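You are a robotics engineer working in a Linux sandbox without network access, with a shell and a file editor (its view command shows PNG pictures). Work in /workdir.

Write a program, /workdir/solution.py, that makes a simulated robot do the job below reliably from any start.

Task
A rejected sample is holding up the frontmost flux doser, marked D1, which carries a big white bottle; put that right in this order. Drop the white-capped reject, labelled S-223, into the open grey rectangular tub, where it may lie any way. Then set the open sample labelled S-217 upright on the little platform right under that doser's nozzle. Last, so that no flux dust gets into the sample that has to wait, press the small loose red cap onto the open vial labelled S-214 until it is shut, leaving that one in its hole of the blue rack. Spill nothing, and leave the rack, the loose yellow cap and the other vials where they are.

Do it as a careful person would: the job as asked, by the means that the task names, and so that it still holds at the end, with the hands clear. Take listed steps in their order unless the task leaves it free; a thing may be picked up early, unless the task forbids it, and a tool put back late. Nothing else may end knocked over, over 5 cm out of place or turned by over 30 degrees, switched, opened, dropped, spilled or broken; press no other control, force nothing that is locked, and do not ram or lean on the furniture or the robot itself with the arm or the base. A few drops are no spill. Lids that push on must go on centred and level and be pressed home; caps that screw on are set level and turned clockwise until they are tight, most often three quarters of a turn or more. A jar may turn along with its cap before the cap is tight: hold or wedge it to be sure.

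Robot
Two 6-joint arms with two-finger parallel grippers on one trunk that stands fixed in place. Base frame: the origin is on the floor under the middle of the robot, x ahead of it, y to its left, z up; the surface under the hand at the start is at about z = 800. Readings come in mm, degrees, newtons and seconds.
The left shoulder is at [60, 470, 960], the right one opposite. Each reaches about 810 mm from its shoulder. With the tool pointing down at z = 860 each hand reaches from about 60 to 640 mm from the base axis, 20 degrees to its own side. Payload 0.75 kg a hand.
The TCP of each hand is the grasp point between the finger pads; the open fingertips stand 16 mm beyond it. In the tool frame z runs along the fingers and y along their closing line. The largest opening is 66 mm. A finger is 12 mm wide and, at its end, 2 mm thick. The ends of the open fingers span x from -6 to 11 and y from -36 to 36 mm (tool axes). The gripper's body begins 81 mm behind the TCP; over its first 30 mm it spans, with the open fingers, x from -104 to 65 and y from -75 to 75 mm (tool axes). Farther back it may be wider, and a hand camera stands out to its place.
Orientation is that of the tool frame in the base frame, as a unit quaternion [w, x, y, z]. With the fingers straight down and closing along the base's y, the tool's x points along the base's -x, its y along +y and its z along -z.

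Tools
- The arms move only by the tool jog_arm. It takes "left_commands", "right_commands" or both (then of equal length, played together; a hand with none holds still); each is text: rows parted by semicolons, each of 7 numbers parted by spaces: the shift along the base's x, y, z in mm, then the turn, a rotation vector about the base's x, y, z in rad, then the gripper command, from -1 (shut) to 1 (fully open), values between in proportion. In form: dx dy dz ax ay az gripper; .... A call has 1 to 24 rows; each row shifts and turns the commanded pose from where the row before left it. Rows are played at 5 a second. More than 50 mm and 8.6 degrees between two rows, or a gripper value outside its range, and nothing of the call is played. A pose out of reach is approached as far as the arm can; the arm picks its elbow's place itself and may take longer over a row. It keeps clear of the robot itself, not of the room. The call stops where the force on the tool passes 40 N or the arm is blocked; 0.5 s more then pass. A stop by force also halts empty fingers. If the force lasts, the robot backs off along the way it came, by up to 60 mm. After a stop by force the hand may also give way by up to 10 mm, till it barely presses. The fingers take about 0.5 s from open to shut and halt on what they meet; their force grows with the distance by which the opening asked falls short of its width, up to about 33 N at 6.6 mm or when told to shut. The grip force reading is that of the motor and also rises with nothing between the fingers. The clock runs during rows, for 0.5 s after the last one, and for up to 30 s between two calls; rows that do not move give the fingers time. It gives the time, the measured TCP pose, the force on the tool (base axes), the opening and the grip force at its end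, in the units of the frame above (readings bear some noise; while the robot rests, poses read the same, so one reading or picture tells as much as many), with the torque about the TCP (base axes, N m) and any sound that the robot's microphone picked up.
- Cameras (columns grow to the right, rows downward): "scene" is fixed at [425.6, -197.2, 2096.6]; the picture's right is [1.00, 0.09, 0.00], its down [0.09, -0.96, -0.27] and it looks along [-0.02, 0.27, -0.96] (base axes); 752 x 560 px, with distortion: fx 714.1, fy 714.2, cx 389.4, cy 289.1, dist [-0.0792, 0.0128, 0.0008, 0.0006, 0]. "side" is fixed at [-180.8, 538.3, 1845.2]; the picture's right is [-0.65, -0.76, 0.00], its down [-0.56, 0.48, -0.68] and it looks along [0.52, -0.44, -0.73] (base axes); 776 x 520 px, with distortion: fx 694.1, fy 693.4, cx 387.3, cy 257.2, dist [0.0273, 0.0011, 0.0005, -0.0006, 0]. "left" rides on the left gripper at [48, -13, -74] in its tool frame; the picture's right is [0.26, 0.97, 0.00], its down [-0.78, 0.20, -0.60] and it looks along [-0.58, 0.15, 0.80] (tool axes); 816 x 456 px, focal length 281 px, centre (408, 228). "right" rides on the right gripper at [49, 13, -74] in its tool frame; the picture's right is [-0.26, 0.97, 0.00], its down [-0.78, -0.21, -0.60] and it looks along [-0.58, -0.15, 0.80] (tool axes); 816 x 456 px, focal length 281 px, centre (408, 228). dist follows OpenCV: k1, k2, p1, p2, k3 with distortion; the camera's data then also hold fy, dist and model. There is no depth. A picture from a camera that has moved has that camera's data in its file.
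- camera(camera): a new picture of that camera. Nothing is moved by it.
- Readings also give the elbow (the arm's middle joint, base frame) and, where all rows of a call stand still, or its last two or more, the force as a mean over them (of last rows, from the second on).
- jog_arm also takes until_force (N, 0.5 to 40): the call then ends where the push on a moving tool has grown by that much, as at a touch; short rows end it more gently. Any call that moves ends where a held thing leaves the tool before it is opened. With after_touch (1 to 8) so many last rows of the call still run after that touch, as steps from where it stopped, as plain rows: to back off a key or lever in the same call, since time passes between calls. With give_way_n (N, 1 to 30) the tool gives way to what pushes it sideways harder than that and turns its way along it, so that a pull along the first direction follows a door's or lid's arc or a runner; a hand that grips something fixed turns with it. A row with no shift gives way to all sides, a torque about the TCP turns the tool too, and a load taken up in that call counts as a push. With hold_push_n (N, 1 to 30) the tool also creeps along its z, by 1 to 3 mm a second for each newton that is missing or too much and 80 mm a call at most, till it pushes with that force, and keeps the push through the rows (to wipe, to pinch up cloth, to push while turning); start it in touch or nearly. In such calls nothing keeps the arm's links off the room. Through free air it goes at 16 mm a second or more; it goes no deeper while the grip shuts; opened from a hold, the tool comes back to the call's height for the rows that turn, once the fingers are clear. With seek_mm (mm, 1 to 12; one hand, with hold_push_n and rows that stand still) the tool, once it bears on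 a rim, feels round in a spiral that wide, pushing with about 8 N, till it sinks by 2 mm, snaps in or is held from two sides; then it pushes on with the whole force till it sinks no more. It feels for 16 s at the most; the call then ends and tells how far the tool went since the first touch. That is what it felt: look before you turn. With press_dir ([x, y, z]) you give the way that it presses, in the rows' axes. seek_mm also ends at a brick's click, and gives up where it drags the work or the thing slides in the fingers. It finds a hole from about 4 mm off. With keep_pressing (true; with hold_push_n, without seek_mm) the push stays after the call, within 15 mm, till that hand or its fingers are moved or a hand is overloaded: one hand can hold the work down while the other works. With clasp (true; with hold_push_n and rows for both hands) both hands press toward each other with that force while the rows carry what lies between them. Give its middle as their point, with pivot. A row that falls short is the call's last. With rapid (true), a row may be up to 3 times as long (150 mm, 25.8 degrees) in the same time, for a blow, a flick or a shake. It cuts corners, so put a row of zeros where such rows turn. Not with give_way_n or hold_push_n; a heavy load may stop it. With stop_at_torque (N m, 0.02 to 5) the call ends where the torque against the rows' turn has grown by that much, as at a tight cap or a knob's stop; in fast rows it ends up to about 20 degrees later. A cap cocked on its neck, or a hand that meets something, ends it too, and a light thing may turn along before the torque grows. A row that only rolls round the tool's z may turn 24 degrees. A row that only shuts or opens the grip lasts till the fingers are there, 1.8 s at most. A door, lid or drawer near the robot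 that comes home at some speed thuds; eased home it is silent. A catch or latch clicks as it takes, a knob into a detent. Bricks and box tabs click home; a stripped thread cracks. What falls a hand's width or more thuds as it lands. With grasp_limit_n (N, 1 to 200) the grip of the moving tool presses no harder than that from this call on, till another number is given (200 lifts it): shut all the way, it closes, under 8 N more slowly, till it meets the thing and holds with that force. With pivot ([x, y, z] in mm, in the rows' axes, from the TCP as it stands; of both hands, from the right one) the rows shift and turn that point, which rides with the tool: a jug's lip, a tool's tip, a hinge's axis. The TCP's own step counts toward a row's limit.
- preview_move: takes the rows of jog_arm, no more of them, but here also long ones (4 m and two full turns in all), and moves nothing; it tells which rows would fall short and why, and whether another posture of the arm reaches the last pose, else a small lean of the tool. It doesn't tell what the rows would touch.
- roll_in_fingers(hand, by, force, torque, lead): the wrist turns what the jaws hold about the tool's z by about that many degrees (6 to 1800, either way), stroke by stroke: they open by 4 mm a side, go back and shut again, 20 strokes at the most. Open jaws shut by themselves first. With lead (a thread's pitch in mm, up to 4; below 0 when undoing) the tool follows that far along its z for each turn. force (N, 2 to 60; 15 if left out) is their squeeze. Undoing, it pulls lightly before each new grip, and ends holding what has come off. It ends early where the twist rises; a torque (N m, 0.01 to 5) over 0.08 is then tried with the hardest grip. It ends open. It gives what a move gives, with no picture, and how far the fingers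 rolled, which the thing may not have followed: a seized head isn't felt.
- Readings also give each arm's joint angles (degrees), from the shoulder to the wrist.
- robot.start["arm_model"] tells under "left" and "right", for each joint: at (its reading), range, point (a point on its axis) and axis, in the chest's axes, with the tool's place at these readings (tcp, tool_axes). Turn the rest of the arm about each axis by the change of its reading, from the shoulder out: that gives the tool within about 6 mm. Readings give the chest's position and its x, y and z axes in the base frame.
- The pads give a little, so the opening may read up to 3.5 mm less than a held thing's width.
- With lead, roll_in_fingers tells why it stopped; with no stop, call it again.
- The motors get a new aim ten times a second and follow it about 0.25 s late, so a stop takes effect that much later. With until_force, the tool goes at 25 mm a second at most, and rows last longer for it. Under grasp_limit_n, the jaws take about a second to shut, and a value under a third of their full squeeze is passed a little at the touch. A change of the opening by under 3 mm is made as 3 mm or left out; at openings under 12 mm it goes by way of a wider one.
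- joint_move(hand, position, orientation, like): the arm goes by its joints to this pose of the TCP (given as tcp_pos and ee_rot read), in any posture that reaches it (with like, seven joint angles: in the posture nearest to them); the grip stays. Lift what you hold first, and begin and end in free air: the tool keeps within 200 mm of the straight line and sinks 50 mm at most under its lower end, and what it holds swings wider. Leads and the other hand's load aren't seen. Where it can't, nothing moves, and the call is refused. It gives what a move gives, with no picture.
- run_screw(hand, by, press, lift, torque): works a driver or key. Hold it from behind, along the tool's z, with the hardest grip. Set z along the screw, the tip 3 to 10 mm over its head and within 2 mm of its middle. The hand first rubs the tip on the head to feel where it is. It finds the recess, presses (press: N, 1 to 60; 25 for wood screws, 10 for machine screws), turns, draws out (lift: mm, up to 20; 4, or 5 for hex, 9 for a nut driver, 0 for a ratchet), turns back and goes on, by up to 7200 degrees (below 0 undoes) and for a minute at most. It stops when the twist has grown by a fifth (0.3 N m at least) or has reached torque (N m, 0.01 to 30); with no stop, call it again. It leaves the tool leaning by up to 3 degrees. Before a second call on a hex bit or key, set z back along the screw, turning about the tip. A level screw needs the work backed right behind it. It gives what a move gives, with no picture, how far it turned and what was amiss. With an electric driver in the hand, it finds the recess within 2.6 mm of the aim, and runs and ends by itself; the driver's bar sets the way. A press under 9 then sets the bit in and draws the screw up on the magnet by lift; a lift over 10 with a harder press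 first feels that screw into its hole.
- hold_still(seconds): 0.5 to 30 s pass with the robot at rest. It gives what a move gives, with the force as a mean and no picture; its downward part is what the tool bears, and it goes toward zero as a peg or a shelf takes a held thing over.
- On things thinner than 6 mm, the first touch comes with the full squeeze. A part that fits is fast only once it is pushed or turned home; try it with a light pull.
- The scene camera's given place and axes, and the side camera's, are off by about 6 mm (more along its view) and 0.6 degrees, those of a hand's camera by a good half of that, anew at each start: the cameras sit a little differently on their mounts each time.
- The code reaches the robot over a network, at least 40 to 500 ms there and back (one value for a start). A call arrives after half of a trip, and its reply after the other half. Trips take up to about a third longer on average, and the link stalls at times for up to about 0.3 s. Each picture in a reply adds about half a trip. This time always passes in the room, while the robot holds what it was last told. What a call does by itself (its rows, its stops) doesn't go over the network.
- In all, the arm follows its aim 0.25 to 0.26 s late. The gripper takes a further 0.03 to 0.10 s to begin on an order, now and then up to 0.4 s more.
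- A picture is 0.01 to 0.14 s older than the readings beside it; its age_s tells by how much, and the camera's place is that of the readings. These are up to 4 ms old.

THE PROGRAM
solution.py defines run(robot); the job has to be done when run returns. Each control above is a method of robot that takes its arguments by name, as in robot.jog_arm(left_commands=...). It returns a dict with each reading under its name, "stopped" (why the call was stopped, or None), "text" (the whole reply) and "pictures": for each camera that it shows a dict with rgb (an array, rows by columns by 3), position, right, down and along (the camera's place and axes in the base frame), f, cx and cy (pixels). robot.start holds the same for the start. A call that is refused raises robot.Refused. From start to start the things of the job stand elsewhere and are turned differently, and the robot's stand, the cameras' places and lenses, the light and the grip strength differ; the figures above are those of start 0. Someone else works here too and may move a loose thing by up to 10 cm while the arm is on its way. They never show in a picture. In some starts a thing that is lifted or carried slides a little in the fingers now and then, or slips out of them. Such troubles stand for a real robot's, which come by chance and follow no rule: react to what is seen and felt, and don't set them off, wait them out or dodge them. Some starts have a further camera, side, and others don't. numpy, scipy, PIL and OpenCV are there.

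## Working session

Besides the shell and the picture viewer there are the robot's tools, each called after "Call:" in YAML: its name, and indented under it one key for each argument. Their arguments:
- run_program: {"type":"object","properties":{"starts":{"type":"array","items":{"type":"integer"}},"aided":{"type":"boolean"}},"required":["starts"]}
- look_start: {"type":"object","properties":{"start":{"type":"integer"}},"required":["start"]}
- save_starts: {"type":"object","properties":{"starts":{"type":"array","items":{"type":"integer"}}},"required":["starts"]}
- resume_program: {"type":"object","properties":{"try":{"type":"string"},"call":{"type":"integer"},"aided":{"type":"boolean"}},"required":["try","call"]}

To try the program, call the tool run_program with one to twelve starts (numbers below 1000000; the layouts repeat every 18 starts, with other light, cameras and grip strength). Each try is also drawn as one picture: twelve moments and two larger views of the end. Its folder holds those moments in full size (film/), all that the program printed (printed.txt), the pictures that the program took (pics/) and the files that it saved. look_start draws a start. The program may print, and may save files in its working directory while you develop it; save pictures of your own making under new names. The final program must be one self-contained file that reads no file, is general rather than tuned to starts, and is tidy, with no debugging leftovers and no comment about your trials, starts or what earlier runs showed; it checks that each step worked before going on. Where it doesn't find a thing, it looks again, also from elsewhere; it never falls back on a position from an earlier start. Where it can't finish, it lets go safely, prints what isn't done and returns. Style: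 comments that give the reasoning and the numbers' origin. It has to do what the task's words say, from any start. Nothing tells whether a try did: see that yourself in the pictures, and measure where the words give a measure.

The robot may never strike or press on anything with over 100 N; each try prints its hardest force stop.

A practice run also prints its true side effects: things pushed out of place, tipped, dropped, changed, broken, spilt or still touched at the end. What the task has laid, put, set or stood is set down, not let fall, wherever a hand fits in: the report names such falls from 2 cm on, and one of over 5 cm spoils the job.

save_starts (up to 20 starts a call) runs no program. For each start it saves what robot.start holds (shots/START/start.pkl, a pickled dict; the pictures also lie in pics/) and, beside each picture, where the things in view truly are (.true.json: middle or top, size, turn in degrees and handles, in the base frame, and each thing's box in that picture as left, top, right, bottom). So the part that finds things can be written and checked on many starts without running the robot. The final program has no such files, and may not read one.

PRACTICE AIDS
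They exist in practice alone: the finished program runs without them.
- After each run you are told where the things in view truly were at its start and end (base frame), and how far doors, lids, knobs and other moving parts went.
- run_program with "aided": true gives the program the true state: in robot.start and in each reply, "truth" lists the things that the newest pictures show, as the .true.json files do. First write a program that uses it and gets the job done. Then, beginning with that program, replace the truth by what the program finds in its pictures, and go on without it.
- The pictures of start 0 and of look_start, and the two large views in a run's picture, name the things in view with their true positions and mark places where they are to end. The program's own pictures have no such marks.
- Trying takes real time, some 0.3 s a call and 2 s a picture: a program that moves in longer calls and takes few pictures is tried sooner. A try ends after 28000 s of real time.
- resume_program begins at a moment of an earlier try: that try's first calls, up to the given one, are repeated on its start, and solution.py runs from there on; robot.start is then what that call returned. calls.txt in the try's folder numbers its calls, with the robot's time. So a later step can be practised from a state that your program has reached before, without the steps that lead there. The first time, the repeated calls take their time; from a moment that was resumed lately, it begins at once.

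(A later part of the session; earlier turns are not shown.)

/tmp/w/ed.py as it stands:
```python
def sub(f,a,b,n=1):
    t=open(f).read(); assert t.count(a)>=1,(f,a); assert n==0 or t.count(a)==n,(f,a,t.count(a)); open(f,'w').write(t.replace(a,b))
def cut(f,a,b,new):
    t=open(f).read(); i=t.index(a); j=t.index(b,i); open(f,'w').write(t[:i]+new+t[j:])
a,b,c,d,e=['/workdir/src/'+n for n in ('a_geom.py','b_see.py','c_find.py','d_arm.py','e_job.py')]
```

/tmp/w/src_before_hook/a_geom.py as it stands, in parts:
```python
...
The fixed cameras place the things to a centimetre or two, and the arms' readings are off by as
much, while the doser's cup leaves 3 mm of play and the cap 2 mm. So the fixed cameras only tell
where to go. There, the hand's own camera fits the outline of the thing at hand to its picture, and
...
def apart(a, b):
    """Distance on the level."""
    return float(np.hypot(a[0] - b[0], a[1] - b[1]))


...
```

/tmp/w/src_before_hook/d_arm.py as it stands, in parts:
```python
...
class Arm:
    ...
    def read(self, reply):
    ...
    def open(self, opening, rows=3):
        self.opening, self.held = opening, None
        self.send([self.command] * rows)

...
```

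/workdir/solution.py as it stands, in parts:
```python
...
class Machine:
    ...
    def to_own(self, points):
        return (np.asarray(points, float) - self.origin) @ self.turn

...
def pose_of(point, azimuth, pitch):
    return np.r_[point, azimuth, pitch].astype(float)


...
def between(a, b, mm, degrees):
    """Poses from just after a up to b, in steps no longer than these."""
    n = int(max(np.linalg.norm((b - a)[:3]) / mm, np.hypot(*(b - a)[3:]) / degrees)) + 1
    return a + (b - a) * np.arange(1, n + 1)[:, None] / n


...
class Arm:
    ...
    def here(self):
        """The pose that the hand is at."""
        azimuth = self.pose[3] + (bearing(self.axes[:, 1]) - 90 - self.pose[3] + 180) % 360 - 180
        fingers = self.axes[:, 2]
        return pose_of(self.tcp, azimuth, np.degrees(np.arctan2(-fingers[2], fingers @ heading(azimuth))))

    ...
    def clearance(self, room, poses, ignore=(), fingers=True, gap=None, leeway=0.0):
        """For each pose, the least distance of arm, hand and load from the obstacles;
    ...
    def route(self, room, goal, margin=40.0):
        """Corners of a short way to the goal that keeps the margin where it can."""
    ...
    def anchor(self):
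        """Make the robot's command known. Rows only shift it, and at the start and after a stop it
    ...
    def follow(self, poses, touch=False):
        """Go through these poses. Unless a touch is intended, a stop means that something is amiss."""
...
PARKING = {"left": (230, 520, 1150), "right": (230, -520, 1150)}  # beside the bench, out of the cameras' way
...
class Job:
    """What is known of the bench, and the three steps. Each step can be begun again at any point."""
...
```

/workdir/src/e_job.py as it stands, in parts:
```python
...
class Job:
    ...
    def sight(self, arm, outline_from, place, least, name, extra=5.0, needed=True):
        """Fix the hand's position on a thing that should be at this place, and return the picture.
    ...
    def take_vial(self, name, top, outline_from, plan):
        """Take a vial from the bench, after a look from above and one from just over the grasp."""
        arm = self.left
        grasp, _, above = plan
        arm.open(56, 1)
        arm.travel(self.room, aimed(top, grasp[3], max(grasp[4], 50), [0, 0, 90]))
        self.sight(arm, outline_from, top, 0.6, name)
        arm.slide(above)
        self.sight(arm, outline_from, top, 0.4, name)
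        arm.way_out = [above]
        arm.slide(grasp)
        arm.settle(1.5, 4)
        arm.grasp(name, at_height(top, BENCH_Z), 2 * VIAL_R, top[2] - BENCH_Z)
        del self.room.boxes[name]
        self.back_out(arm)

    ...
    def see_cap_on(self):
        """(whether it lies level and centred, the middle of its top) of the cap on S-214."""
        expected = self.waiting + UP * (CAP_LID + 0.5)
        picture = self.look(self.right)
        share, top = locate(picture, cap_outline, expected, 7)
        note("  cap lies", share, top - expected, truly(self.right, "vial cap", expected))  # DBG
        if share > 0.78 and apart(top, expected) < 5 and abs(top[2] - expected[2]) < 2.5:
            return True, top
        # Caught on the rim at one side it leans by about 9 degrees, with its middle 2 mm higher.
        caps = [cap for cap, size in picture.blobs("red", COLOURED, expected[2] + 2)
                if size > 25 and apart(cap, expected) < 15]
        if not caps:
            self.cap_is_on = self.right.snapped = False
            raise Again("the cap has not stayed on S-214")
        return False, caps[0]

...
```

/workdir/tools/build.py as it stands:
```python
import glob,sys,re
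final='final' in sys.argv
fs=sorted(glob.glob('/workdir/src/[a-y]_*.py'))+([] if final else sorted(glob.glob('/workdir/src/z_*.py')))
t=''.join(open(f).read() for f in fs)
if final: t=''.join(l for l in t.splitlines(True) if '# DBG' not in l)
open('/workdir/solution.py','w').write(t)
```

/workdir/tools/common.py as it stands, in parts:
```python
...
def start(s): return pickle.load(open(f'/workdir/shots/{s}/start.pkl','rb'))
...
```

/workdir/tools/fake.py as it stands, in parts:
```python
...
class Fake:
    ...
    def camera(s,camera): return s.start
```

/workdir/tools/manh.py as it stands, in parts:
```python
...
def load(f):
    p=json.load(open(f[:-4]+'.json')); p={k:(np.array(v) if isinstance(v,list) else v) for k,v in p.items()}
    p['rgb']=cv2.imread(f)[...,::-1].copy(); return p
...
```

```bash
cd /workdir; sed -n 300,580p src/d_arm.py
```

```text
        picture = Picture(data)
        # Joint offsets leave some 4 mm and a quarter of a degree unexplained after a long move.
        moved = min(np.degrees(np.linalg.norm(self.q - self.last_look)), 60)
        self.unsettle(0.5 + 0.06 * moved, 0.03 + 0.004 * moved)
        self.last_look = self.q
        turn = picture.true_turn(bench_yaw)
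        if turn is not None:
            surprise = Rotation.from_matrix(turn @ self.read_axes @ self.axes.T).as_rotvec(degrees=True)
            if not self.believe(self.slopes()[3:], surprise, 0.15, gate=5):
                note("    OUTLIER", surprise)  # DBG
                self.unsettle(0, 0.3)  # slanted edges can mislead; if it keeps coming, it is true
        mount = np.median(self.mounts, 0) if self.mounts else 0
        picture.pos = self.in_room(self.read_axes.T @ (picture.pos - self.read_tcp) - mount)
        picture.axes = self.axes @ self.read_axes.T @ picture.axes
        note("    turn", None if turn is None else surprise)  # DBG
        keep(picture, self, bench_yaw)  # DBG
        return picture

    def fix(self, picture, by):
        """The picture showed a thing of known place so far off: the hand is the other way."""
        eye, axes = self.in_hand(picture.pos), self.axes.T @ picture.axes
        self.believe(self.slopes()[:3], -by, 0.2)
        picture.pos, picture.axes = self.in_room(eye), self.axes @ axes
        note("    fix", by, "errors", self.errors)  # DBG

    # --- planning ---

    def clearance(self, room, poses, ignore=(), fingers=True, gap=None, leeway=0.0):
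        """For each pose, the least distance of arm, hand and load from the obstacles;
        under -50 where the pose lies beyond the arm's limits by more than the leeway."""
        q = self.joints(poses)
        elbow, wrist = (p + self.errors[6:9] for p in self.link.forward(q + np.radians(self.errors[:6]))[:2])
        # Balls along the links: (share of the link, radius).
        upper, fore = np.array([(0.5, 30), (0.75, 30), (1, 52)]), np.array(
            [(0.15, 48), (0.3, 42), (0.45, 22), (0.6, 22), (0.72, 34), (0.86, 38), (1, 38)])
        balls = np.concatenate([a[..., None, :] + (b - a)[..., None, :] * parts[:, :1] for a, b, parts in
                                ((self.link.shoulder + 0 * elbow, elbow, upper), (elbow, wrist, fore))], -2)
        body, tips = hand_hull(max(self.gap, self.opening) if gap is None else gap)
        hull = np.vstack([body] + [tips] * fingers + ([self.held.hull()] if fingers and self.held else []))
        hull = poses[..., None, :3] + hull @ np.swapaxes(tool_axes(poses), -1, -2)
        radii = np.r_[upper[:, 1], fore[:, 1], np.zeros(hull.shape[-2])]
        points = np.concatenate([balls, hull], -2)
        free = room.distance(points, ignore)
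        if "bench" not in ignore:
            free = np.minimum(free, points[..., 2] - BENCH_Z)
        slack = self.link.slack(q) + leeway
        return np.where(slack < 0, slack - 50, (free - radii).min(-1))

    def best(self, room, plans, ignore=(), cost=0.0, enough=25.0, **hull):
        """(clearance, plan) of the best of these plans, each a list of poses. Clearance counts up to
        `enough`, and distance from the joints' limits up to 20 degrees; `cost` is taken off, in mm."""
        plans = np.array(plans)
        free = self.clearance(room, plans, ignore, **hull).min(1)
        slack = self.link.slack(self.joints(plans)).min(1)
        k = (np.minimum(free, enough) + 0.4 * np.minimum(slack, 20) - cost).argmax()
        return float(free[k]), plans[k]

    def route(self, room, goal, margin=40.0):
        """Corners of a short way to the goal that keeps the margin where it can."""
        start = self.here
        leeway = max(1 - self.link.slack(self.joints(start)), 0)  # the arm may stand beyond the limits of the plans
        ends = np.minimum(self.clearance(room, np.array([start, goal]), leeway=leeway), margin)

        def cost(a, b):
            """A straight move's length in steps, and more where it passes closer than the margin."""
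            poses = between(a, b, 15, 5)
            # Near either end no more room can be asked for than there is at that end.
            from_ends = np.linalg.norm(poses[:, None, :3] - [start[:3], goal[:3]], axis=2)
            wanted = np.minimum(margin, (ends - 2 + 0.25 * from_ends).min(1))
            free = self.clearance(room, poses, leeway=leeway)
            jumps = np.abs(np.diff(self.joints(np.r_[[a], poses]), axis=0)).max() > 0.6
            if jumps or (free < np.minimum(wanted, 12)).any() or (free < -50).any():
                return np.inf
            return len(poses) + (np.maximum(wanted - free, 0) ** 2).sum() / 25

        direct = cost(start, goal)
        if direct < len(between(start, goal, 15, 5)) + 2:
            return [goal]
        # Otherwise search a graph of free poses scattered round both ends, and above them.
        random = np.random.default_rng(0)
        nodes = start + (goal - start) * random.choice([0, 0, 0.25, 0.5, 0.75, 1, 1], (900, 1))
        size = random.uniform(0.1, 1, (900, 1))
        nodes += size * random.uniform([-220, -220, -30, -50, -25], [120, 220, 380, 50, 25], (900, 5))
        if self.held:  # it keeps its lean
            nodes[:, 4] = np.clip(nodes[:, 4], *sorted((start[4], goal[4])))
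        raised = [shifted(end, UP * h) for end in (start, goal) for h in (50, 100, 170)]
        nodes = np.r_[raised, nodes]
        nodes = np.r_[[start, goal], nodes[self.clearance(room, nodes) > 0.7 * margin][:130]]
        # Edges start at their bare length and are only checked once a shortest way uses them.
        steps = np.abs(nodes[:, None] - nodes)
        costs = np.maximum(np.linalg.norm(steps[..., :3], axis=2) / 15, np.hypot(steps[..., 3], steps[..., 4]) / 5)
        costs += np.maximum(np.abs(self.joints(nodes)[:, None] - self.joints(nodes)).max(2) - 3.3, 0) * 1e3 + 1
        checked = {}
        best = (direct, [goal])
        for _ in range(1500):
            before = dijkstra(costs, indices=0, return_predecessors=True)[1]
            way = [1]
            while way[0] > 0:
                way.insert(0, before[way[0]])
            if way[0] < 0:
                break
            edges = list(zip(way, way[1:]))
            if sum(costs[e] for e in edges) * 1.25 >= best[0]:
                break
            for i, j in edges:
                if (i, j) not in checked:
                    checked[i, j] = costs[i, j] = cost(nodes[i], nodes[j]) + 1
            total = sum(costs[e] for e in edges)
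            if total < best[0]:
                best = (total, list(nodes[way[1:]]))
        if not np.isfinite(best[0]):
            raise Stuck("the %s arm finds no free way" % self.hand)
        return best[1]

    # --- moving ---

    def lag(self, q, rising):
        """By how much each joint's command has to lead it, as it moves up (1) or down (0) in angle."""
        lag = (self.LAG + self.learnt)[rising, np.arange(6)]
        if not rising[1]:
            lag[1] -= self.LIFT_LAG * apart(self.link.forward(q)[2], self.link.shoulder)
        return lag

    def rows(self, commands):
        """These joint commands as rows of jog_arm, each with the command that it ends at."""
        rows, last = [], self.command
        for q in commands:
            (p0, p1), (r0, r1) = self.link.forward(np.array([last, q]))[2:]
            shift, turn = p1 - p0, Rotation.from_matrix(r1 @ r0.T).as_rotvec()
            n = int(max(np.linalg.norm(shift) / 48, np.linalg.norm(turn) / 0.145)) + 1  # the limits of a row
            text = " ".join("%.5f" % v for v in (*shift / n, *turn / n, 2 * self.opening / self.OPEN - 1))
            rows += [(text, last + (q - last) * (k + 1) / n) for k in range(n)]
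            last = q
        return rows

    def anchor(self):
        """Make the robot's command known. Rows only shift it, and at the start and after a stop it
        lies up to a centimetre from the readings; a joint move to the present pose pins it."""
        self.command = self.q + self.resting(self.q)
        tcp, axes = self.link.forward(self.command)[2:]
        x, y, z, w = Rotation.from_matrix(axes).as_quat().tolist()
        try:
            self.read(self.robot.joint_move(hand=self.hand, position=tcp.tolist(), orientation=[w, x, y, z],
                                            like=self.read_joints))
        except self.robot.Refused:
            note("REFUSED anchor")  # DBG
            pass  # then the offset is learnt along with the lag

    def send(self, commands):
        """Play these joint commands. Returns why the robot stopped early, or None."""
        rows = self.rows(commands)
        for k in range(0, len(rows), 24):
            call = rows[k:k + 24]
            reply = self.robot.jog_arm(**{self.hand + "_commands": ";".join(text for text, _ in call)})
            self.read(reply)
            self.command = call[-1][1]
            trace(self, reply)  # DBG
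            if reply["stopped"] or "out of reach" in reply["text"]:
                note("stopped", reply["stopped"], [l for l in reply["text"].splitlines() if "reach" in l])  # DBG
                self.other.read(reply)
                self.other.anchor()  # a stop resets the commands of both arms
                self.anchor()
                return reply["stopped"] or "out of reach"
        return None

    def resting(self, q):
        """The lag in the middle of the friction's band, where the joints do not creep."""
        return (self.lag(q, np.zeros(6, int)) + self.lag(q, np.ones(6, int))) / 2

    def drive(self, path, learn=True):
        """Go through these joint angles with each joint's command led by its lag."""
        commands, last, rising = [], self.q, self.rising
        command, since = self.command, self.q  # since: where each joint last turned back
        for q in np.clip(path, self.link.LOW - 0.05, self.link.HIGH + 0.05):  # never to the joints' very ends
            moves = np.abs(q - last) > 0.0004
            now = np.where(moves, q > last, rising).astype(int)
            since = np.where(now != rising, last, since)
            if moves[1] and abs((last + self.lag(last, now) - command)[1]) > 0.012:
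                # Take up the shoulder's wide band before the other joints set off.
                band = np.eye(6)[1] * (last + self.lag(last, now) - command)
                commands += [command + band * share for share in (0.65, 0.9)]
            rising, last = now, np.where(moves, q, last)
            command = np.where(moves, q + self.lag(q, rising), command)
            commands.append(command)
        self.rising = rising
        stopped = self.send(commands + [command, command])  # the arm follows late, and swings in
        if learn and not stopped:
            self.learnt[rising, np.arange(6)] += 0.6 * np.where(np.abs(last - since) > 0.0004, last - self.q, 0)
            self.learnt = np.clip(self.learnt, -0.025, 0.025)
        return stopped

    def follow(self, poses, touch=False):
        """Go through these poses. Unless a touch is intended, a stop means that something is amiss."""
        self.pose = np.array(poses[-1], float)
        stopped = self.drive(self.joints(np.asarray(poses)), learn=not touch)
        note("    follow", self.hand, self.pose, "err", self.tcp - self.pose[:3], "F", self.force, "gap", self.gap)  # DBG
        self.check_hold()
        if stopped and not touch:
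            raise Again(stopped)

    def slide(self, goal, step=12.0, touch=False):
        """A straight move that slows down at its end."""
        self.follow(eased(self.here, goal, step), touch)

    def settle(self, tolerance=1.0, rise=0.0, tries=8):
        """Close in on the present pose, on the level to the tolerance and in height to twice that.

        In small steps the joints stick and then jump by half a degree, but after a run-up of a
        degree or so they land within about 0.5 mm of where they did before. So the three large
        joints repeat the same run-up with a corrected aim, while the wrist stays as it is.
        """
        inward = heading(bearing(self.link.shoulder - self.tcp))
        run_up = inward * 9 + np.cross(UP, inward) * 7 + UP * rise
        for left in range(tries, -1, -1):
            miss = self.pose[:3] - self.tcp
            near = max(np.hypot(miss[0], miss[1]), abs(miss[2]) / 2) < tolerance
            if near or not left:
                return near
            way = miss + run_up * np.array([[0.5], [1], [1], [0.7], [0.45], [0.25], [0.12], [0.04], [0]])
            steps = np.linalg.solve(self.link.levers(self.q)[:, :3], way.T).T
            stopped = self.drive(self.q + np.pad(steps, ((0, 0), (0, 3))))
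            if stopped:
                raise Again(stopped)
            note("      trim", 3, "err", self.tcp - self.pose[:3])  # DBG

    def travel(self, room, goal, step=30.0):
        """Go round the obstacles, at 150 mm a second."""
        poses, last = [], self.here
        for corner in self.route(room, goal):
            poses += list(eased(last, corner, step))  # slowing down keeps the corner sharp
            last = corner
        self.follow(poses)

    def relax(self):
        """Take off what the command presses beyond a touch; the joints' friction keeps the hand there."""
        self.send([self.q + self.resting(self.q)] * 2)

    def unload(self):
        """Like relax, but with the three bending joints near the end of their friction's band at
        which they would lift the hand, so that it rests with next to no weight."""
        lifting = self.lag(self.q, np.zeros(6, int)) * [0, 1, 1, 0, 1, 0]
        self.send([self.q + 0.3 * self.resting(self.q) + 0.7 * lifting] * 2)

    def press(self, place, most):
        """Push this place of the tool straight down, harder step by step, till something snaps,
        the force reads `most` or what is pushed gives way.

        The joints give like springs, the wrist most, so a command that just lies lower would also
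        skid sideways. Each joint is led by the torque that the push asks of it instead.
        """
        base, spot, sideways = self.q + self.resting(self.q), self.in_room(place), np.zeros(3)
        for newtons in range(10, 57, 4):
            lead = self.link.torques(self.q, place, sideways - UP * newtons) / self.STIFFNESS
            stopped = self.send([base + lead] * 2)
            sideways -= 0.8 * at_height(self.in_room(place) - spot, 0)  # newtons per mm of drift
            note("    press", newtons, "F", self.force, "drift", self.in_room(place) - spot, self.snapped, truly(self, "vial cap", spot))  # DBG
            if self.snapped or stopped or self.force[2] > most or self.in_room(place)[2] < spot[2] - 6:
                break
        self.relax()

    def open(self, opening, rows=3):
        self.opening, self.held = opening, None
        self.send([self.command] * rows)

    def grasp(self, name, foot, width, height):
        """Shut the fingers on an upright round thing that stands on this point; they centre it."""
        held = Held(name, width, height, self.in_hand(foot) * [1, 0, 1], self.axes.T @ UP)
        self.open(width + 8, 2)  # first most of the way, so that they do not knock it
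        self.open(0, 4)
        self.held = held
        self.check_hold()

    def check_hold(self):
        """The fingers must stand apart by the held thing's width; their pads give by up to 3.5 mm."""
        if self.held and not -5 < self.gap - self.held.width < 2:
            name = self.held.name
            self.open(self.held.width + 20)
            raise Again("%s is not in the fingers" % name)
```

```bash
cd /workdir; cat > /tmp/w/p1.py <<'EOF'
exec(open('/tmp/w/ed.py').read())
sub(e,'if share > 0.78 and apart(top, expected) < 5','if share > 0.67 and apart(top, expected) < 5')
sub(e,'self.sight(arm, outline_from, top, 0.4, name)','self.sight(arm, outline_from, top, 0.3, name)  # from here a rim may have the white panel behind it')
sub(a,'and the cap 2 mm.','and the cap 1.3 mm.')
EOF
python3 /tmp/w/p1.py; sed -n 1,14p src/a_geom.py; ls runs | tail -20; head -30 runs/061_start400026/notes.txt | cut -c1-220; head -12 runs/061_start400026/calls.txt | cut -c1-400
```

```text
"""Clear flux doser D1: drop reject S-223 into the tub, stand S-217 under the nozzle, shut S-214.

The left arm does the first two steps and the right arm the third.

The fixed cameras place the things to a centimetre or two, and the arms' readings are off by as
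much, while the doser's cup leaves 3 mm of play and the cap 1.3 mm. So the fixed cameras only tell
where to go. There, the hand's own camera fits the outline of the thing at hand to its picture, and
a Kalman filter turns each fit into a correction of the arm's readings. Every move is planned
against a model of the machine, which is placed by the coloured marks on its control panel.

A step that meets something unexpected (a thing moved, slipped or askew) raises Again: the hand
backs out, the bench is looked over anew and the step goes on from what is found.

Units are mm, degrees and newtons in the robot's base frame, unless a comment says otherwise.
048_start341011
050_start320010
051_start333003
052_start341011
053_start341011
054_start333003
055_start330000
055_start341011
056_start313005
056_start320010
056_start331001
056_start333003
061_start330000
061_start341011
061_start400016
061_start400022
061_start400026
061_start400044
061_start400056
061_start400058
  0     fingers left 0.88 [-3.4 -1.9  6.3]
  0     fingers right 0.89 [ 2.3 -0.2 -0.3]
  4 stopped stopped in row 3 (left hand): the force on the tool passed its limit at 40 N (the readings are from after the stop); the commanded pose is now the measured one []
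  4     follow left [ 230.  520. 1150.    0.   90.] err [ 35.2 103.4 102.1] F [1.4 3.1 5. ] gap 66.00
  4 AGAIN stopped in row 3 (left hand): the force on the tool passed its limit at 40 N (the readings are from after the stop); the commanded pose is now the measured one 66.00 66.00
  9     follow left [ 230.  520. 1150.    0.   90.] err [ 1.2 -0.2  0.7] F [ 7.8  4.2 10. ] gap 66.00
 11     follow right [ 230. -520. 1150.    0.   90.] err [0.9 0.7 0. ] F [ 9.3 -0.4  6.3] gap 66.00
 11   picture 1 fixed_view
 11 survey: missing [] tub [232.4 186.6 912. ] 90.00 sample [344.5 176.5 862. ] cap [348.3 -68.  807.8] waiting [ 416.1 -167.9  866. ]
 23     follow left [ 580.9  267.4 1055.    25.5   25. ] err [-0.6  0.6 -3.4] F [-12.5   7.5  -1.9] gap 66.00
 23     fingers left 0.92 [-3.4 -1.8  5.6]
 23     turn [4.9 3.3 2.5]
 23   picture 2 view_doser
 23   sight D1 0.93 [ -8.1  -2.3 -10.5] reach 56
 23     fix [ -8.1  -2.3 -10.5] errors [ 0.8  0.1  0.4 -0.8  3.4  4.5  7.3  0.9  4.4  0.1  0.3  0.3]
 23 doser plan 28.90 [ 694.5  322.3 1035.    15.5   25. ]
 27     follow left [ 646.3  308.9 1035.    15.5   25. ] err [ 0.4 -1.  -2.1] F [-11.6   5.4   0.3] gap 66.00
 27     fingers left 0.83 [-3.5 -1.9  6.1]
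 27     turn [0.2 0.  0.5]
 27   picture 3 take_reject
 27   sight D1 0.81 [0.7 1.3 0.8] reach 11
 27     fix [0.7 1.3 0.8] errors [ 0.8  0.   0.4 -0.7  3.5  4.5  7.2 -0.6  3.6  0.2  0.3  0.5]
 27   in cup 0.88 [-8.4 -4.  -2.4]
 31     follow left [ 694.5  322.3 1035.    15.5   25. ] err [-1.2 -0.2 -3.4] F [-16.6   8.    1. ] gap 66.00
 31     fingers left 0.94 [-3.7 -1.8  6.6]
 31     turn [ 0.  -0.  -0.3]
 31   picture 4 take_reject
 31   sight D1 0.68 [0.6 0.2 0.4] reach 9
 31     fix [0.6 0.2 0.4] errors [ 0.8  0.1  0.3 -0.8  3.6  4.5  6.6 -0.4  3.2  0.2  0.3  0.4]
 36       trim 3 err [ 1.3 -1.7 -0.2]
1 1.3 s joint_move
2 2.4 s joint_move
3 3.8 s jog_arm
4 4.8 s joint_move
5 5.9 s joint_move
6 8.6 s jog_arm
7 10.8 s jog_arm
8 11.1 s camera
9 15.4 s jog_arm
10 21.8 s jog_arm
11 23.0 s jog_arm
12 23.3 s camera
```

```bash
cd /workdir; cat src/c_find.py
```

```text
# ---------------------------------------------------------------------------
# Finding the things
# ---------------------------------------------------------------------------
# The machine's own frame has its origin on the floor under D1's nozzle, x away from the
# operator, y to the left. Its fixed parts were measured by triangulation from many views.
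# Marks on the control panel: (colour, x, y, z, diameter).
PANEL_MARKS = [("yellow", -96.5, -389.8, 851.0, 59.0), ("red", -96.2, -389.8, 878.0, 38.0),
               ("red", -97.7, -108.9, 856.0, 36.0), ("green", -177.2, -297.3, 856.6, 21.0),
               ("blue", -177.3, -345.6, 856.8, 21.0)]
# Boxes round the fixed parts: (x0, x1, y0, y1, bottom, top).
FIXED_BOXES = {
    "panel": (-222, -56, -428, -70, 800, 853),
    "reset box": (-222, -150, -72, -15, 800, 853),
    "knobs": (-205, -72, -412, -22, 800, 884),
    "mixer foot": (-262, -160, 45, 175, 800, 811),
    "mixer column": (-262, -182, 66, 160, 800, 1100),
    "mixer plate": (-267, -178, 55, 170, 1090, 1108),
    "mixer head": (-272, -192, 69, 150, 1108, 1260),
    "mixer clamp": (-285, -192, 125, 235, 1108, 1290),
    "dust hood": (-275, -178, 80, 470, 1290, 1700),
    "jars": (-176, -116, -825, -680, 800, 866),
    "doser column": (30, 190, 40, 130, 800, 1500),
    "platform": (-29, 25, -28, 75, 975, 1012),
    "barrel": (-22, 22, -22, 22, 1132, 1235),  # it is round: three boxes make up its section
    "barrel front": (-29, 29, -12, 12, 1132, 1235),
    "barrel side": (-12, 12, -29, 29, 1132, 1235),
    "doser block": (-38, 38, -38, 60, 1232, 1300),
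    "bottle": (-75, 75, -75, 75, 1300, 1650),
    "second doser": (75, 160, -40, 75, 975, 1650),
    "hood": (-70, 1200, -1500, 600, 1480, 1900),
}
COLOURED = 0.28  # a colour's layer stays under 0.15 on grey things, and is over 0.4 on things of that colour
# The hand has to pass these by a few millimetres; the pitch of its grasp sees to that.
DOSER_PARTS = ("platform", "barrel", "barrel front", "barrel side", "doser block", "bottle")


class Machine:
    """Where the machine stands in the robot's frame."""

    def __init__(self, origin, yaw):
        self.origin, self.yaw = at_height(origin, 0), yaw
        self.turn = about(2, np.radians(yaw))

    def to_world(self, points):
        return np.asarray(points, float) @ self.turn.T + self.origin

    def to_own(self, points):
        return (np.asarray(points, float) - self.origin) @ self.turn

    def free_bench(self, places, margin):
        """Which places lie on the bench in front of or beside the panel and the mixer."""
        x, y, _ = self.to_own(places).T
        free = (x > -520) & (x < -40) & (y > -850) & (y < 150)
        for x0, x1, y0, y1, bottom, _ in FIXED_BOXES.values():
            if bottom == BENCH_Z:
                free &= (x < x0 - margin) | (x > x1 + margin) | (y < y0 - margin) | (y > y1 + margin)
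        return free

    def bench_places(self, step, height, margin):
        """A grid of places at this height over the free bench."""
        places = self.to_world(grid(np.arange(-520, -40, step), np.arange(-850, 150, step), [BENCH_Z + height]))
        return places[self.free_bench(places, margin)]

    def adopt(self, picture):
        """Correct a camera's place by the panel, if it shows, so that all cameras agree."""
        seen = find_machine(picture)
        if seen:
            picture.pos = self.to_world(seen.to_own(picture.pos))
            picture.axes = self.turn @ seen.turn.T @ picture.axes
        return picture


def find_machine(picture):
    """Lay the pattern of the panel's coloured marks over the picture's coloured patches."""
    seen = [[p for p, d in picture.blobs(colour, COLOURED, z) if 0.7 * size < d < 1.35 * size]
            for colour, _, _, z, size in PANEL_MARKS]
    model = np.array([complex(x, y) for _, x, y, _, _ in PANEL_MARKS])
    marks = [(k, complex(p[0], p[1])) for k, patches in enumerate(seen) for p in patches]
    best = []
    for i, a in marks:
        for j, b in marks:
            wanted = model[j] - model[i]
            if i >= j or abs(wanted) < 80 or abs(abs(b - a) - abs(wanted)) > 8:
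                continue
            turn = np.exp(1j * np.angle((b - a) / wanted))
            agree = {k: p for k, p in marks if abs(a + (model[k] - model[i]) * turn - p) < 8}
            if len(agree) > len(best) and turn.real > 0:
                best = list(agree.items())
    if len(best) < 4:  # one of the five may be hidden
        return None
    own, found = model[[k for k, _ in best]], np.array([p for _, p in best])
    yaw = np.angle(np.vdot(own - own.mean(), found - found.mean()))
    origin = found.mean() - own.mean() * np.exp(1j * yaw)
    return Machine((origin.real, origin.imag), float(np.degrees(yaw)))


def far_rim_outline(n=32):
    """From afar an open vial's rim shows as a thin bright ring."""
    return Outline(full=0.3).arc(VIAL_R - 0.2, 0, n, RIDGE)


def rim_outline(eye):
    """From near by it is a white band, 1.35 mm wide and 2.3 mm high. The origin is the middle of its top."""
    return Outline(full=0.25).band(14.85, 16.2, -2.3, 0, 36, eye)


def far_tub_outline(yaw):
    """From afar the tub's rim is a thin line that is lighter than the tub's inside."""
    outline = Outline(full=0.2)
    for side in range(4):
        out, along = heading(yaw + 90 * side), heading(yaw + 90 * side + 90)
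        far, half = (TUB_L / 2, TUB_W / 2)[::1 if side % 2 == 0 else -1]
        outline.line(out * (far - 1.2) - along * (half - 6), out * (far - 1.2) + along * (half - 6), out, 9, RIDGE)
    return outline


def tub_outline(eye, yaw):
    """From near by: the rim's inner edge, where the shade begins, and the silhouette. The wall is 3 mm thick."""
    outline = Outline(full=0.2)
    for side in range(4):
        out, along = heading(yaw + 90 * side), heading(yaw + 90 * side + 90)
        far, half = (TUB_L / 2, TUB_W / 2)[::1 if side % 2 == 0 else -1]
        end = along * (half - 7)
        outline.line(out * (far - 3) - end, out * (far - 3) + end, -out, 9)
        edge = out * far - UP * TUB_H * (eye @ out > far)
        outline.line(edge - end, edge + end, out, 7, EITHER)
    return outline


def tub_shade(picture, middle, yaw):
    """(expected, seen) brightness, from the rim's, of points in the opening of a tub that stood here.
    The deeper the wall that shows at a point, the darker it is; the floor is darkest."""
    turn, half = about(2, np.radians(yaw)), np.array([TUB_L, TUB_W]) / 2 - 3
    points = grid(*(np.linspace(4 - h, h - 4, 10) for h in half), [0])
    rays = points - (picture.pos - middle) @ turn
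    slopes = rays[:, :2] / -rays[:, 2:]
    depth = np.minimum(((np.sign(slopes) * half - points[:, :2]) / slopes).min(1), TUB_H)
    rim = picture.sample("grey", picture.project(middle + far_tub_outline(yaw).points))
    grey = picture.sample("grey", picture.project(middle + points @ turn.T))
    return np.r_[-1.2 * np.sqrt(depth / TUB_H), 0 * rim], np.r_[grey, rim] - np.median(rim)


def tub_likeness(picture, middle, yaw, filled):
    """How well the shade fits (-1 to 1). Unlike the rim's edges it does not depend on what lies behind."""
    expected, seen = tub_shade(picture, middle, yaw)
    use = np.argsort(seen - expected)[:int(len(seen) * (0.75 if filled else 1))]  # a vial inside is brighter
    return float(np.nan_to_num(np.corrcoef(expected[use], seen[use])[0, 1]))


def tub_is_filled(picture, middle, yaw):
    """Whether something nearly as light as the rim shows deep in the tub, where all else is dark."""
    expected, seen = tub_shade(picture, middle, yaw)
    deep = expected < -0.7
    if deep.sum() < 16:
        return False
    lighter = (seen - expected)[deep]
    return np.mean((lighter > np.percentile(lighter, 15) + 0.75) & (seen[deep] > -0.4)) > 0.05


def find_tub(picture, places, filled):
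    """(score, middle of the opening, yaw) of the tub among these places at its rim's height."""
    # Its inside is in deep shade: try the rim only where something dark shows in the opening.
    shade = picture.sample("grey", picture.project(places[:, None] + grid(span(20, 20), span(20, 20), [0])))
    places = places[np.sort(shade, axis=1)[:, 1] < np.nanmedian(shade) - 0.3]
    if len(places) == 0:
        return 0.0, None, 0.0
    width = max(1.6, 3.5 / picture.mm_per_pixel(places.mean(0)))

    def candidates(near, yaws, count):
        return [((rim + 2 * tub_likeness(picture, place, yaw, filled)) / 3, place, float(yaw)) for yaw in yaws
                for rim, place in peaks(near, far_tub_outline(yaw).scores(picture, near, width), 30, count)]

    coarse = sorted(candidates(places, range(0, 180, 5), 4), key=lambda fit: -fit[0])[:4]
    return max((fit for _, place, yaw in coarse for fit in
                candidates(place + grid(span(3, 1), span(3, 1), [0]), yaw + span(3, 1.5), 1)), key=lambda fit: fit[0])


def find_rims(picture, places, count):
    """(score, middle) of the likeliest rims of open vials among these places."""
    width = max(1.8, 2.5 / picture.mm_per_pixel(places.mean(0)))
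    found = []
    for _, place in peaks(places, far_rim_outline(16).scores(picture, places, width), 15, 3 * count):
        near = place + grid(span(2, 0.5), span(2, 0.5), [0])
        found.append(peaks(near, far_rim_outline().scores(picture, near, width), 1, 1)[0])
    return sorted(found, key=lambda f: -f[0])[:count]


def find_rack(picture, machine):
    """(middle of its top, yaw of its long side) of the blue patch on the bench that has the rack's
    size, or None. One end of it may lie outside the picture."""
    mask = (picture.layers["blue"] > 0.22).astype(np.uint8)
    for contour in cv2.findContours(mask, cv2.RETR_EXTERNAL, cv2.CHAIN_APPROX_SIMPLE)[0]:
        if cv2.contourArea(contour) < 500:
            continue
        top = picture.on_plane(contour, BENCH_Z + RACK_H)
        middle, (length, width), yaw = cv2.minAreaRect(top[:, :2].astype(np.float32))
        middle = at_height(middle, BENCH_Z + RACK_H)
        if abs(length - RACK_W) < abs(width - RACK_W):
            length, width, yaw = width, length, yaw + 90
        cut = ((contour[:, 0] == 0) | (contour[:, 0] == np.array(mask.shape[::-1]) - 1)).any(1)
        if cut.any() and RACK_PITCH < length < RACK_L:
            middle += heading(yaw) * np.sign((top[cut].mean(0) - middle) @ heading(yaw)) * (RACK_L - length) / 2
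            length = RACK_L
        # Seen at a slant, its sides add to the patch.
        if -10 < length - RACK_L < 35 and -10 < width - RACK_W < 35 and machine.free_bench(middle[None], 20)[0]:
            return middle, yaw
    return None


def rack_holes(yaw):
    """The holes' middles, from the rack's."""
    return grid([-1.5, -0.5, 0.5, 1.5], [-0.5, 0.5], [0]) * RACK_PITCH @ about(2, np.radians(yaw)).T


def rims_outline(eye, middles):
    """Several rims at once, with their middles at these places from the origin."""
    outline = Outline(full=0.25)
    for middle in middles:
        ring = rim_outline(eye - middle)
        outline.add(ring.points + middle, ring.along, ring.out, STEP)
    return outline


def cap_outline(eye, colour="red"):
    """A cap's silhouette, from the middle of its top."""
    return Outline(colour, full=0.3).drum(CAP_R, -CAP_H, 0, 48, eye)


def find_caps(picture, colour, z):
    """The middles of the small round caps of this colour whose tops are at this height, the clearest first."""
    found = []
    for middle, size in picture.blobs(colour, COLOURED, z):
        # Blur makes a bright patch on a dark ground look some 6 mm wider.
        if abs(size - 2 * CAP_R - 6) < 8:
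            near = middle + grid(span(4, 0.5), span(4, 0.5), [0])
            scores = cap_outline(picture.pos - middle, colour).scores(picture, near, 2.5)
            found.append((scores.max(), near[scores > scores.max() - 0.02].mean(0)))
    return [middle for score, middle in sorted(found, key=lambda f: -f[0]) if score > 0.7]


def white_cap_outline(eye, top=0.0):
    """The reject's cap seen from the side, from the middle of its top (or from that far under it)."""
    near = bearing(eye)
    outline = Outline(full=0.25).flanks(CAP_R, top - CAP_H + 1.5, top - 1, 4, eye)
    return outline.arc(CAP_R, top, 14, STEP, near, 65, UP).arc(CAP_R, top - CAP_H, 14, STEP, near, 55, -UP)


def fallen_outline(eye, turn):
    """The reject's cap and glass, from the middle of the cap's top, turned from upright."""
    eye = turn.T @ eye
    return Outline(full=0.4).drum(CAP_R, -CAP_H, 0, 36, eye).flanks(VIAL_R, -VIAL_H, -15, 4, eye, EITHER).turned(turn)


def find_fallen(picture, earlier, is_free):
    """(middle of the cap's top, turn) of the reject, standing or lying at a free place of the bench, or None.
    Other white things fit nearly as well, but they are also in the earlier picture."""
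    # Lying, it leans by 4 degrees, as the cap is wider than the glass.
    lying = [(CAP_R, about(2, np.radians(yaw)) @ about(1, np.radians(86))) for yaw in range(0, 360, 10)]
    best, found = 0.7, None
    for height, turn in [(VIAL_H + CAP_LID, np.eye(3))] + lying:
        for middle, size in picture.blobs("white", 0.6, BENCH_Z + height):
            if 12 < size < 55 and is_free(middle):
                near = middle + grid(span(21, 1.5), span(21, 1.5), [0])
                now, before = (fallen_outline(p.pos - middle, turn).scores(p, near) for p in (picture, earlier))
                if now.max() > max(best, before.max() + 0.25):
                    best, found = now.max(), (near[now.argmax()], turn)
    return found


def doser_outline(eye, with_reject=False):
    """The doser's round parts about its axis, as a hand camera sees them from beside the cup.

    The cup is 48 mm wide and has a 36.6 mm bore; two chamfers meet in a ridge on top.
    The nozzle over it is 11.4 mm wide, and comes out of a barrel of 60 mm.
    """
    near = bearing(eye)
    outline = white_cap_outline(eye, SEAT_Z + VIAL_H + CAP_LID) if with_reject else Outline(full=0.25)
    outline.flanks(24.1, SEAT_Z - 3, CUP_TOP - 5, 10, eye)
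    for side in (-1, 1):
        outline.arc(21.2, CUP_TOP, 5, STEP, near + side * 125, 10)
    if eye[2] - CUP_TOP > 0.17 * np.hypot(eye[0], eye[1]):  # only from there on the shady bore shows
        outline.arc(21.2, CUP_TOP, 12, STEP, near, 45, heading(near + 180))
        outline.arc(18.3, CUP_TOP - 2.2, 22, STEP, near + 180, 85, -UP)
    outline.flanks(5.7, NOZZLE_TIP + 2, NOZZLE_TIP + 21, 8, eye, EITHER).arc(5.7, NOZZLE_TIP, 5, STEP, near, 50, -UP)
    return outline.flanks(30, 1142, 1177, 6, eye, EITHER).arc(30, 1135.4, 12, STEP, near, 65, -UP)


def finger_outline(gap):
    """The edges of both fingertips that the hand's own camera sees, in tool axes. They were
    traced in its pictures; y counts outward from the pad."""
    outline = Outline(full=0.2)
    for side in (-1, 1):
        for a, b, out, n in (((8.4, 3.8, 15), (14, 15, -12), (1, 0, 0), 12),
                             ((6.9, 0, 16), (-0.1, 0, 16), (0, 0, 1), 6),
                             ((-1.6, 0, 14), (-15.9, 4, -25), (-1, 0, 0), 14)):
            outline.line(*((x, side * (gap / 2 + y), z) for x, y, z in (a, b)), out, n, EITHER)
    return outline
```

```bash
cd /workdir; ls runs/061_start400026 | head -30; ls runs/061_start400026/film; cat src/z_debug.py; python3 - <<'EOF'
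import pickle,glob,numpy as np
from collections import Counter
c=Counter()
for f in glob.glob('/workdir/shots/*/start.pkl'):
    s=pickle.load(open(f,'rb'))
    n=int(f.split('/')[-2])
    c[(n%18,tuple((np.round(np.array(s['left_tcp_pos'])/10)*10).astype(int).tolist()),tuple((np.round(np.array(s['right_tcp_pos'])/10)*10).astype(int).tolist()))]+=1
for k in sorted(c): print(k,c[k])
EOF
```

```text
calls.txt
film
film.png
k001_fixed_view.pkl
k002_view_doser.pkl
k003_take_reject.pkl
k004_take_reject.pkl
k005_take_reject.pkl
k006_drop_reject.pkl
k007_fixed_view.pkl
k008_fixed_view.pkl
k009_fixed_view.pkl
k010_take_vial.pkl
k011_take_vial.pkl
k012_seat_sample.pkl
k013_seat_sample.pkl
k014_seat_sample.pkl
k015_seat_sample.pkl
k016_seat_sample.pkl
k017_fixed_view.pkl
k018_fix_on_rack.pkl
k019_take_cap.pkl
k020_take_cap.pkl
k021_take_cap.pkl
k022_cap_has_slid.pkl
k023_cap_has_slid.pkl
k024_cap_has_slid.pkl
k025_lay_cap_on.pkl
k026_lay_cap_on.pkl
k027_see_cap_on.pkl
00_0s.png
01_22s.png
02_35s.png
03_54s.png
04_68s.png
05_90s.png
06_103s.png
07_133s.png
08_153s.png
09_184s.png
10_205s.png
11_241s.png


import pickle, sys
np.set_printoptions(precision=1, suppress=True, linewidth=220)
_n = [0, 0.0, {}, 0]
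def note(*a):
    with open('notes.txt', 'a') as f:
        print("%3.0f" % _n[1], *[("%.2f" % x) if isinstance(x, float) else x for x in a], file=f)
def keep(p, arm=None, yaw=None):
    _n[0] += 1
    f = sys._getframe(1); names = []
    while f and len(names) < 8:
        names.append(f.f_code.co_name); f = f.f_back
    tag = [n for n in names if n not in ('look', 'fix_on_doser', 'views', 'sight', 'foot_from_seat')][0]
    d = dict(jpg=cv2.imencode('.png', p.rgb)[1], position=p.pos, right=p.axes[:, 0], down=p.axes[:, 1], along=p.axes[:, 2], f=p.focal[0], fy=p.focal[1], cx=p.centre[0], cy=p.centre[1], dist=p.dist, yaw=yaw)
    if arm is not None: d.update(tcp=arm.tcp, axes=arm.axes, gap=arm.gap, errors=arm.errors, q=arm.q, held=arm.held and (arm.held.foot, arm.held.axis), hand=arm.hand, pose=arm.pose, truth=arm.reply.get('truth'))
    pickle.dump(d, open('k%03d_%s.pkl' % (_n[0], tag), 'wb'))
    note('  picture', _n[0], tag)
def truly(arm, name, near):
    T = [t for t in arm.reply.get('truth') or [] if t['name'] == name]
    if T:
        t = min(T, key=lambda t: apart(t['centre'], near))
        return name, t['centre'], t['tilt']
    return ''
def trace(arm, reply):
    _n[1] = reply['time_s']; _n[3] += 1
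    for l in reply['text'].splitlines():
        if 'heard' in l: note('  !!', l)
    for t in reply.get('truth') or []:
        if t['name'] in ('reject tub', 'small vial rack', 'rejected sample vial'):
            old = _n[2].get(t['name'])
            if old is not None and np.linalg.norm(np.subtract(old, t['centre'])) > 3 and not (t['name'][:8] == 'rejected' and arm.opening == 0): note('  truth moved', t['name'], old, t['centre'], t['tilt'])
            _n[2][t['name']] = t['centre']
BIAS = np.zeros(3)
(0, (230, 670, 1210), (300, -470, 1160)) 7
(0, (300, 470, 1160), (300, -470, 1160)) 3
(1, (200, 690, 1210), (300, -470, 1160)) 1
(1, (210, 700, 1200), (300, -470, 1160)) 7
(1, (210, 700, 1210), (300, -470, 1160)) 1
(1, (310, 290, 1210), (300, -470, 1160)) 1
(2, (180, 710, 1200), (300, -470, 1160)) 9
(2, (180, 710, 1220), (300, -470, 1160)) 1
(2, (280, 310, 1210), (300, -470, 1160)) 2
(2, (290, 300, 1210), (300, -470, 1160)) 1
(2, (290, 310, 1210), (300, -470, 1160)) 1
(2, (310, 320, 1210), (300, -470, 1160)) 1
(3, (300, 470, 1160), (290, -210, 1210)) 1
(3, (300, 470, 1160), (290, -200, 1210)) 2
(3, (300, 470, 1160), (300, -470, 1160)) 3
(3, (300, 470, 1160), (300, -190, 1210)) 3
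(3, (300, 470, 1160), (300, -180, 1210)) 2
(4, (300, 470, 1160), (250, -150, 1210)) 1
(4, (300, 470, 1160), (300, -470, 1160)) 10
(4, (300, 470, 1160), (300, -190, 1210)) 3
(5, (240, 670, 1200), (300, -470, 1160)) 1
(5, (300, 470, 1160), (300, -470, 1160)) 9
(6, (240, 660, 1210), (300, -470, 1160)) 3
(6, (300, 470, 1160), (300, -470, 1160)) 6
(6, (320, 420, 1210), (300, -470, 1160)) 1
(6, (470, 460, 1460), (300, -470, 1160)) 1
(7, (300, 470, 1160), (250, -150, 1210)) 1
(7, (300, 470, 1160), (290, -200, 1210)) 1
(7, (300, 470, 1160), (300, -470, 1160)) 6
(7, (300, 470, 1160), (300, -190, 1210)) 2
(8, (240, 660, 1210), (300, -470, 1160)) 1
(8, (300, 470, 1160), (300, -470, 1160)) 8
(8, (360, 640, 1390), (300, -470, 1160)) 1
(9, (250, 660, 1210), (300, -470, 1160)) 2
(9, (300, 470, 1160), (300, -470, 1160)) 8
(10, (230, 680, 1200), (300, -470, 1160)) 1
(10, (240, 680, 1200), (300, -470, 1160)) 5
(10, (300, 470, 1160), (300, -470, 1160)) 6
(11, (220, 680, 1210), (300, -470, 1160)) 1
(11, (230, 680, 1210), (300, -470, 1160)) 10
(11, (300, 470, 1160), (300, -470, 1160)) 5
(12, (230, 670, 1210), (300, -470, 1160)) 4
(12, (270, 640, 1260), (300, -470, 1160)) 1
(12, (300, 470, 1160), (300, -470, 1160)) 4
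(13, (300, 470, 1160), (250, -150, 1210)) 1
(13, (300, 470, 1160), (290, -210, 1210)) 1
(13, (300, 470, 1160), (290, -200, 1210)) 4
(13, (300, 470, 1160), (300, -470, 1160)) 2
(13, (300, 470, 1160), (300, -190, 1210)) 1
(14, (300, 470, 1160), (250, -150, 1210)) 1
(14, (300, 470, 1160), (270, -230, 1210)) 3
(14, (300, 470, 1160), (280, -220, 1210)) 1
(14, (300, 470, 1160), (280, -210, 1210)) 1
(14, (300, 470, 1160), (290, -210, 1210)) 1
(14, (300, 470, 1160), (290, -200, 1210)) 2
(14, (300, 470, 1160), (300, -190, 1210)) 1
(15, (300, 470, 1160), (300, -470, 1160)) 9
(16, (300, 470, 1160), (300, -470, 1160)) 14
(17, (300, 470, 1160), (250, -150, 1210)) 4
(17, (300, 470, 1160), (280, -210, 1210)) 2
(17, (300, 470, 1160), (290, -210, 1210)) 1
(17, (300, 470, 1160), (300, -470, 1160)) 1
(17, (300, 470, 1160), (300, -190, 1210)) 2
```

```bash
cd /workdir; python3 tools/build.py; cat >> solution.py <<'EOF'

def run(robot):
    job = Job(robot)
    arm = job.left
    print("start", arm.here, arm.clearance(job.room, arm.here[None], leeway=np.inf), arm.way_out, job.machine.to_own(arm.tcp))
    arm.anchor()
    print("anch", arm.here, arm.force)
    job.right.anchor()
    for c in ("scene", "side", "left"):
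        if c in robot.start["pictures"]:
            robot.camera(camera=c)
    parked = pose_of(PARKING["left"], 0, 90)
    print(arm.route(job.room, parked))
    for pose in between(arm.here, parked, 10, 3):
        try:
            arm.follow([pose])
        except Again as t:
            print("stop", t)
        print(arm.here, arm.force, arm.clearance(job.room, arm.here[None], leeway=np.inf))
EOF
```

```text
(no output)
```

Call:
run_program:
  starts: [400026]

```text
start 400026: the program ran to its end; ended at 31 s after 24 calls; force stops 1, the hardest at 40 N; side effects: none; picture: runs/062_start400026/film.png
truly, at the start (base frame, mm): rejected sample vial middle [706.0, 320.0, 1026.0], turned -90.0 degrees; reject tub middle [235.0, 190.0, 856.0], turned -91.0 degrees; sample vial middle [350.0, 179.0, 831.0], turned -144.0 degrees; first doser stand top [706.0, 320.0, 995.0], turned -90.0 degrees; sample vial middle [419.0, -172.0, 835.0], turned -90.0 degrees; front clamp shoe middle [471.0, 453.0, 1273.0], slid to -0.0 (shut 0.0, open 4.0); front mixer clamp middle [471.0, 434.0, 1268.0], turned to 0.0 degrees (shut 0.0, open 155.0); front mixer cup middle [481.0, 433.0, 1206.0], turned to 0.0 degrees (shut 0.0, open 360.0); jar lid middle [433.0, -475.0, 859.0], turned -90.0 degrees; jar lid middle [433.0, -390.0, 859.0], turned -90.0 degrees; limestone jar middle [433.0, -475.0, 831.0], turned -90.0 degrees; iron ore jar middle [433.0, -390.0, 831.0], turned -90.0 degrees; vial cap middle [419.0, -256.0, 865.0], turned -90.0 degrees; vial cap middle [350.0, -300.0, 804.0], turned -90.0 degrees; dosed sample vial middle [419.0, -256.0, 835.0], turned -90.0 degrees; sample spoon middle [468.0, -565.0, 807.0], turned 0.0 degrees
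truly, at the end (base frame, mm): rejected sample vial middle [706.0, 320.0, 1026.0], turned -90.0 degrees; reject tub middle [235.0, 190.0, 856.0], turned -91.0 degrees; sample vial middle [350.0, 179.0, 831.0], turned -144.0 degrees; first doser stand top [706.0, 320.0, 995.0], turned -90.0 degrees; sample vial middle [419.0, -172.0, 835.0], turned -90.0 degrees; front mixer cup middle [481.0, 433.0, 1206.0], turned to 0.0 degrees (shut 0.0, open 360.0); front clamp shoe middle [471.0, 453.0, 1273.0], slid to -0.0 (shut 0.0, open 4.0); front mixer clamp middle [471.0, 434.0, 1268.0], turned to 0.0 degrees (shut 0.0, open 155.0); jar lid middle [433.0, -475.0, 859.0], turned -90.0 degrees; jar lid middle [433.0, -390.0, 859.0], turned -90.0 degrees; limestone jar middle [433.0, -475.0, 831.0], turned -90.0 degrees; iron ore jar middle [433.0, -390.0, 831.0], turned -90.0 degrees; vial cap middle [419.0, -256.0, 865.0], turned -90.0 degrees; vial cap middle [350.0, -300.0, 804.0], turned -90.0 degrees; dosed sample vial middle [419.0, -256.0, 835.0], turned -90.0 degrees; sample spoon middle [468.0, -565.0, 807.0], turned 0.0 degrees
truly, parts that move: front clamp shoe slides from 0 (shut) to 4 (open) mm: -0 at the start, -0 to -0 on the way, -0 at the end; front mixer clamp turns from 0 (shut) to 155 (open) degrees: 0 at the start, 0 to 0 on the way, 0 at the end; front mixer cup turns from 0 (shut) to 360 (open) degrees: 0 at the start, 0 to 0 on the way, 0 at the end
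start [ 270.4  642.1 1255.2   -9.5   78.7] [65.6] [] [-425.4  322.2 1255.2]
anch [ 270.4  642.  1255.4   -9.5   78.7] [-0.1 -1.1 -3.7]
[array([ 230.,  520., 1150.,    0.,   90.])]
[ 268.3  631.4 1254.7  -10.5   78.4] [-2.1 -8.8 -4.7] [68.]
[ 266.3  623.9 1252.5   -8.    77.7] [10.9 10.3 30.7] [68.]
stop stopped in row 2 (left hand): the force on the tool passed its limit at 40 N (the readings are from after the stop); the commanded pose is now the measured one
[ 263.7  621.2 1252.2   -7.6   78. ] [ 4.   4.2 15.1] [68.]
[ 257.3  607.4 1238.    -8.9   80.3] [ 2.2  1.7 25.3] [68.]
[ 256.3  601.8 1230.9   -8.9   80.7] [-0.9  1.7 27.2] [68.]
[ 250.   596.5 1222.5   -7.4   82.5] [-7.9 -1.3 21.1] [68.]
[ 251.6  591.  1209.5   -6.7   83.9] [-1.6 -2.3 13. ] [68.]
[ 252.4  587.5 1201.1   -5.    85.1] [ 2.   1.6 11.3] [68.]
[ 251.5  583.3 1194.1   -2.9   86. ] [ 8.1  6.7 11.1] [67.5]
[ 247.   572.1 1192.    -2.9   85.9] [ 8.6  6.6 12. ] [68.]
[ 244.2  563.  1186.8   -3.3   86.1] [ 8.1  6.3 10.8] [68.]
[ 242.1  555.7 1180.4   -2.8   86.9] [ 7.6  6.  10.7] [68.]
[ 238.6  548.8 1174.7   -2.2   87.4] [ 6.6  6.3 12.1] [68.]
[ 237.5  541.7 1168.4   -1.5   87.8] [5.1 3.5 6.6] [68.]
[ 234.   534.2 1161.6   -1.    88.7] [ 7.7  5.  10.4] [68.]
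[ 232.8  527.5 1156.    -0.5   89.5] [ 7.8  4.6 11.3] [68.]
[ 231.1  520.2 1150.     0.    89.9] [8.9 4.4 9.6] [68.]
```

```bash
cd /workdir; ls runs/062_start400026/pics runs/062_start400026/film shots/400026 shots/400026/pics 2>/dev/null; python3 - <<'EOF'
import cv2,glob,numpy as np
fs=sorted(glob.glob('/workdir/runs/062_start400026/pics/*.png'))
print(fs)
ims=[cv2.imread(f) for f in fs[:6]]
print([i.shape for i in ims])
EOF
```

```text
runs/062_start400026/film:
00_0s.png
01_3s.png
02_3s.png
03_8s.png
04_8s.png
05_15s.png
06_15s.png
07_21s.png
08_21s.png
09_27s.png
10_27s.png
11_31s.png

runs/062_start400026/pics:
000_left.json
000_left.png
000_right.json
000_right.png
000_scene.json
000_scene.png
000_side.json
000_side.png
003_scene.json
003_scene.png
004_side.json
004_side.png
005_left.json
005_left.png

shots/400026:
pics
start.pkl

shots/400026/pics:
000_left.json
000_left.png
000_left.true.json
000_right.json
000_right.png
000_right.true.json
000_scene.json
000_scene.png
000_scene.true.json
000_side.json
000_side.png
000_side.true.json
['/workdir/runs/062_start400026/pics/000_left.png', '/workdir/runs/062_start400026/pics/000_right.png', '/workdir/runs/062_start400026/pics/000_scene.png', '/workdir/runs/062_start400026/pics/000_side.png', '/workdir/runs/062_start400026/pics/003_scene.png', '/workdir/runs/062_start400026/pics/004_side.png', '/workdir/runs/062_start400026/pics/005_left.png']
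[(456, 816, 3), (456, 816, 3), (560, 752, 3), (520, 776, 3), (560, 752, 3), (520, 776, 3)]
```

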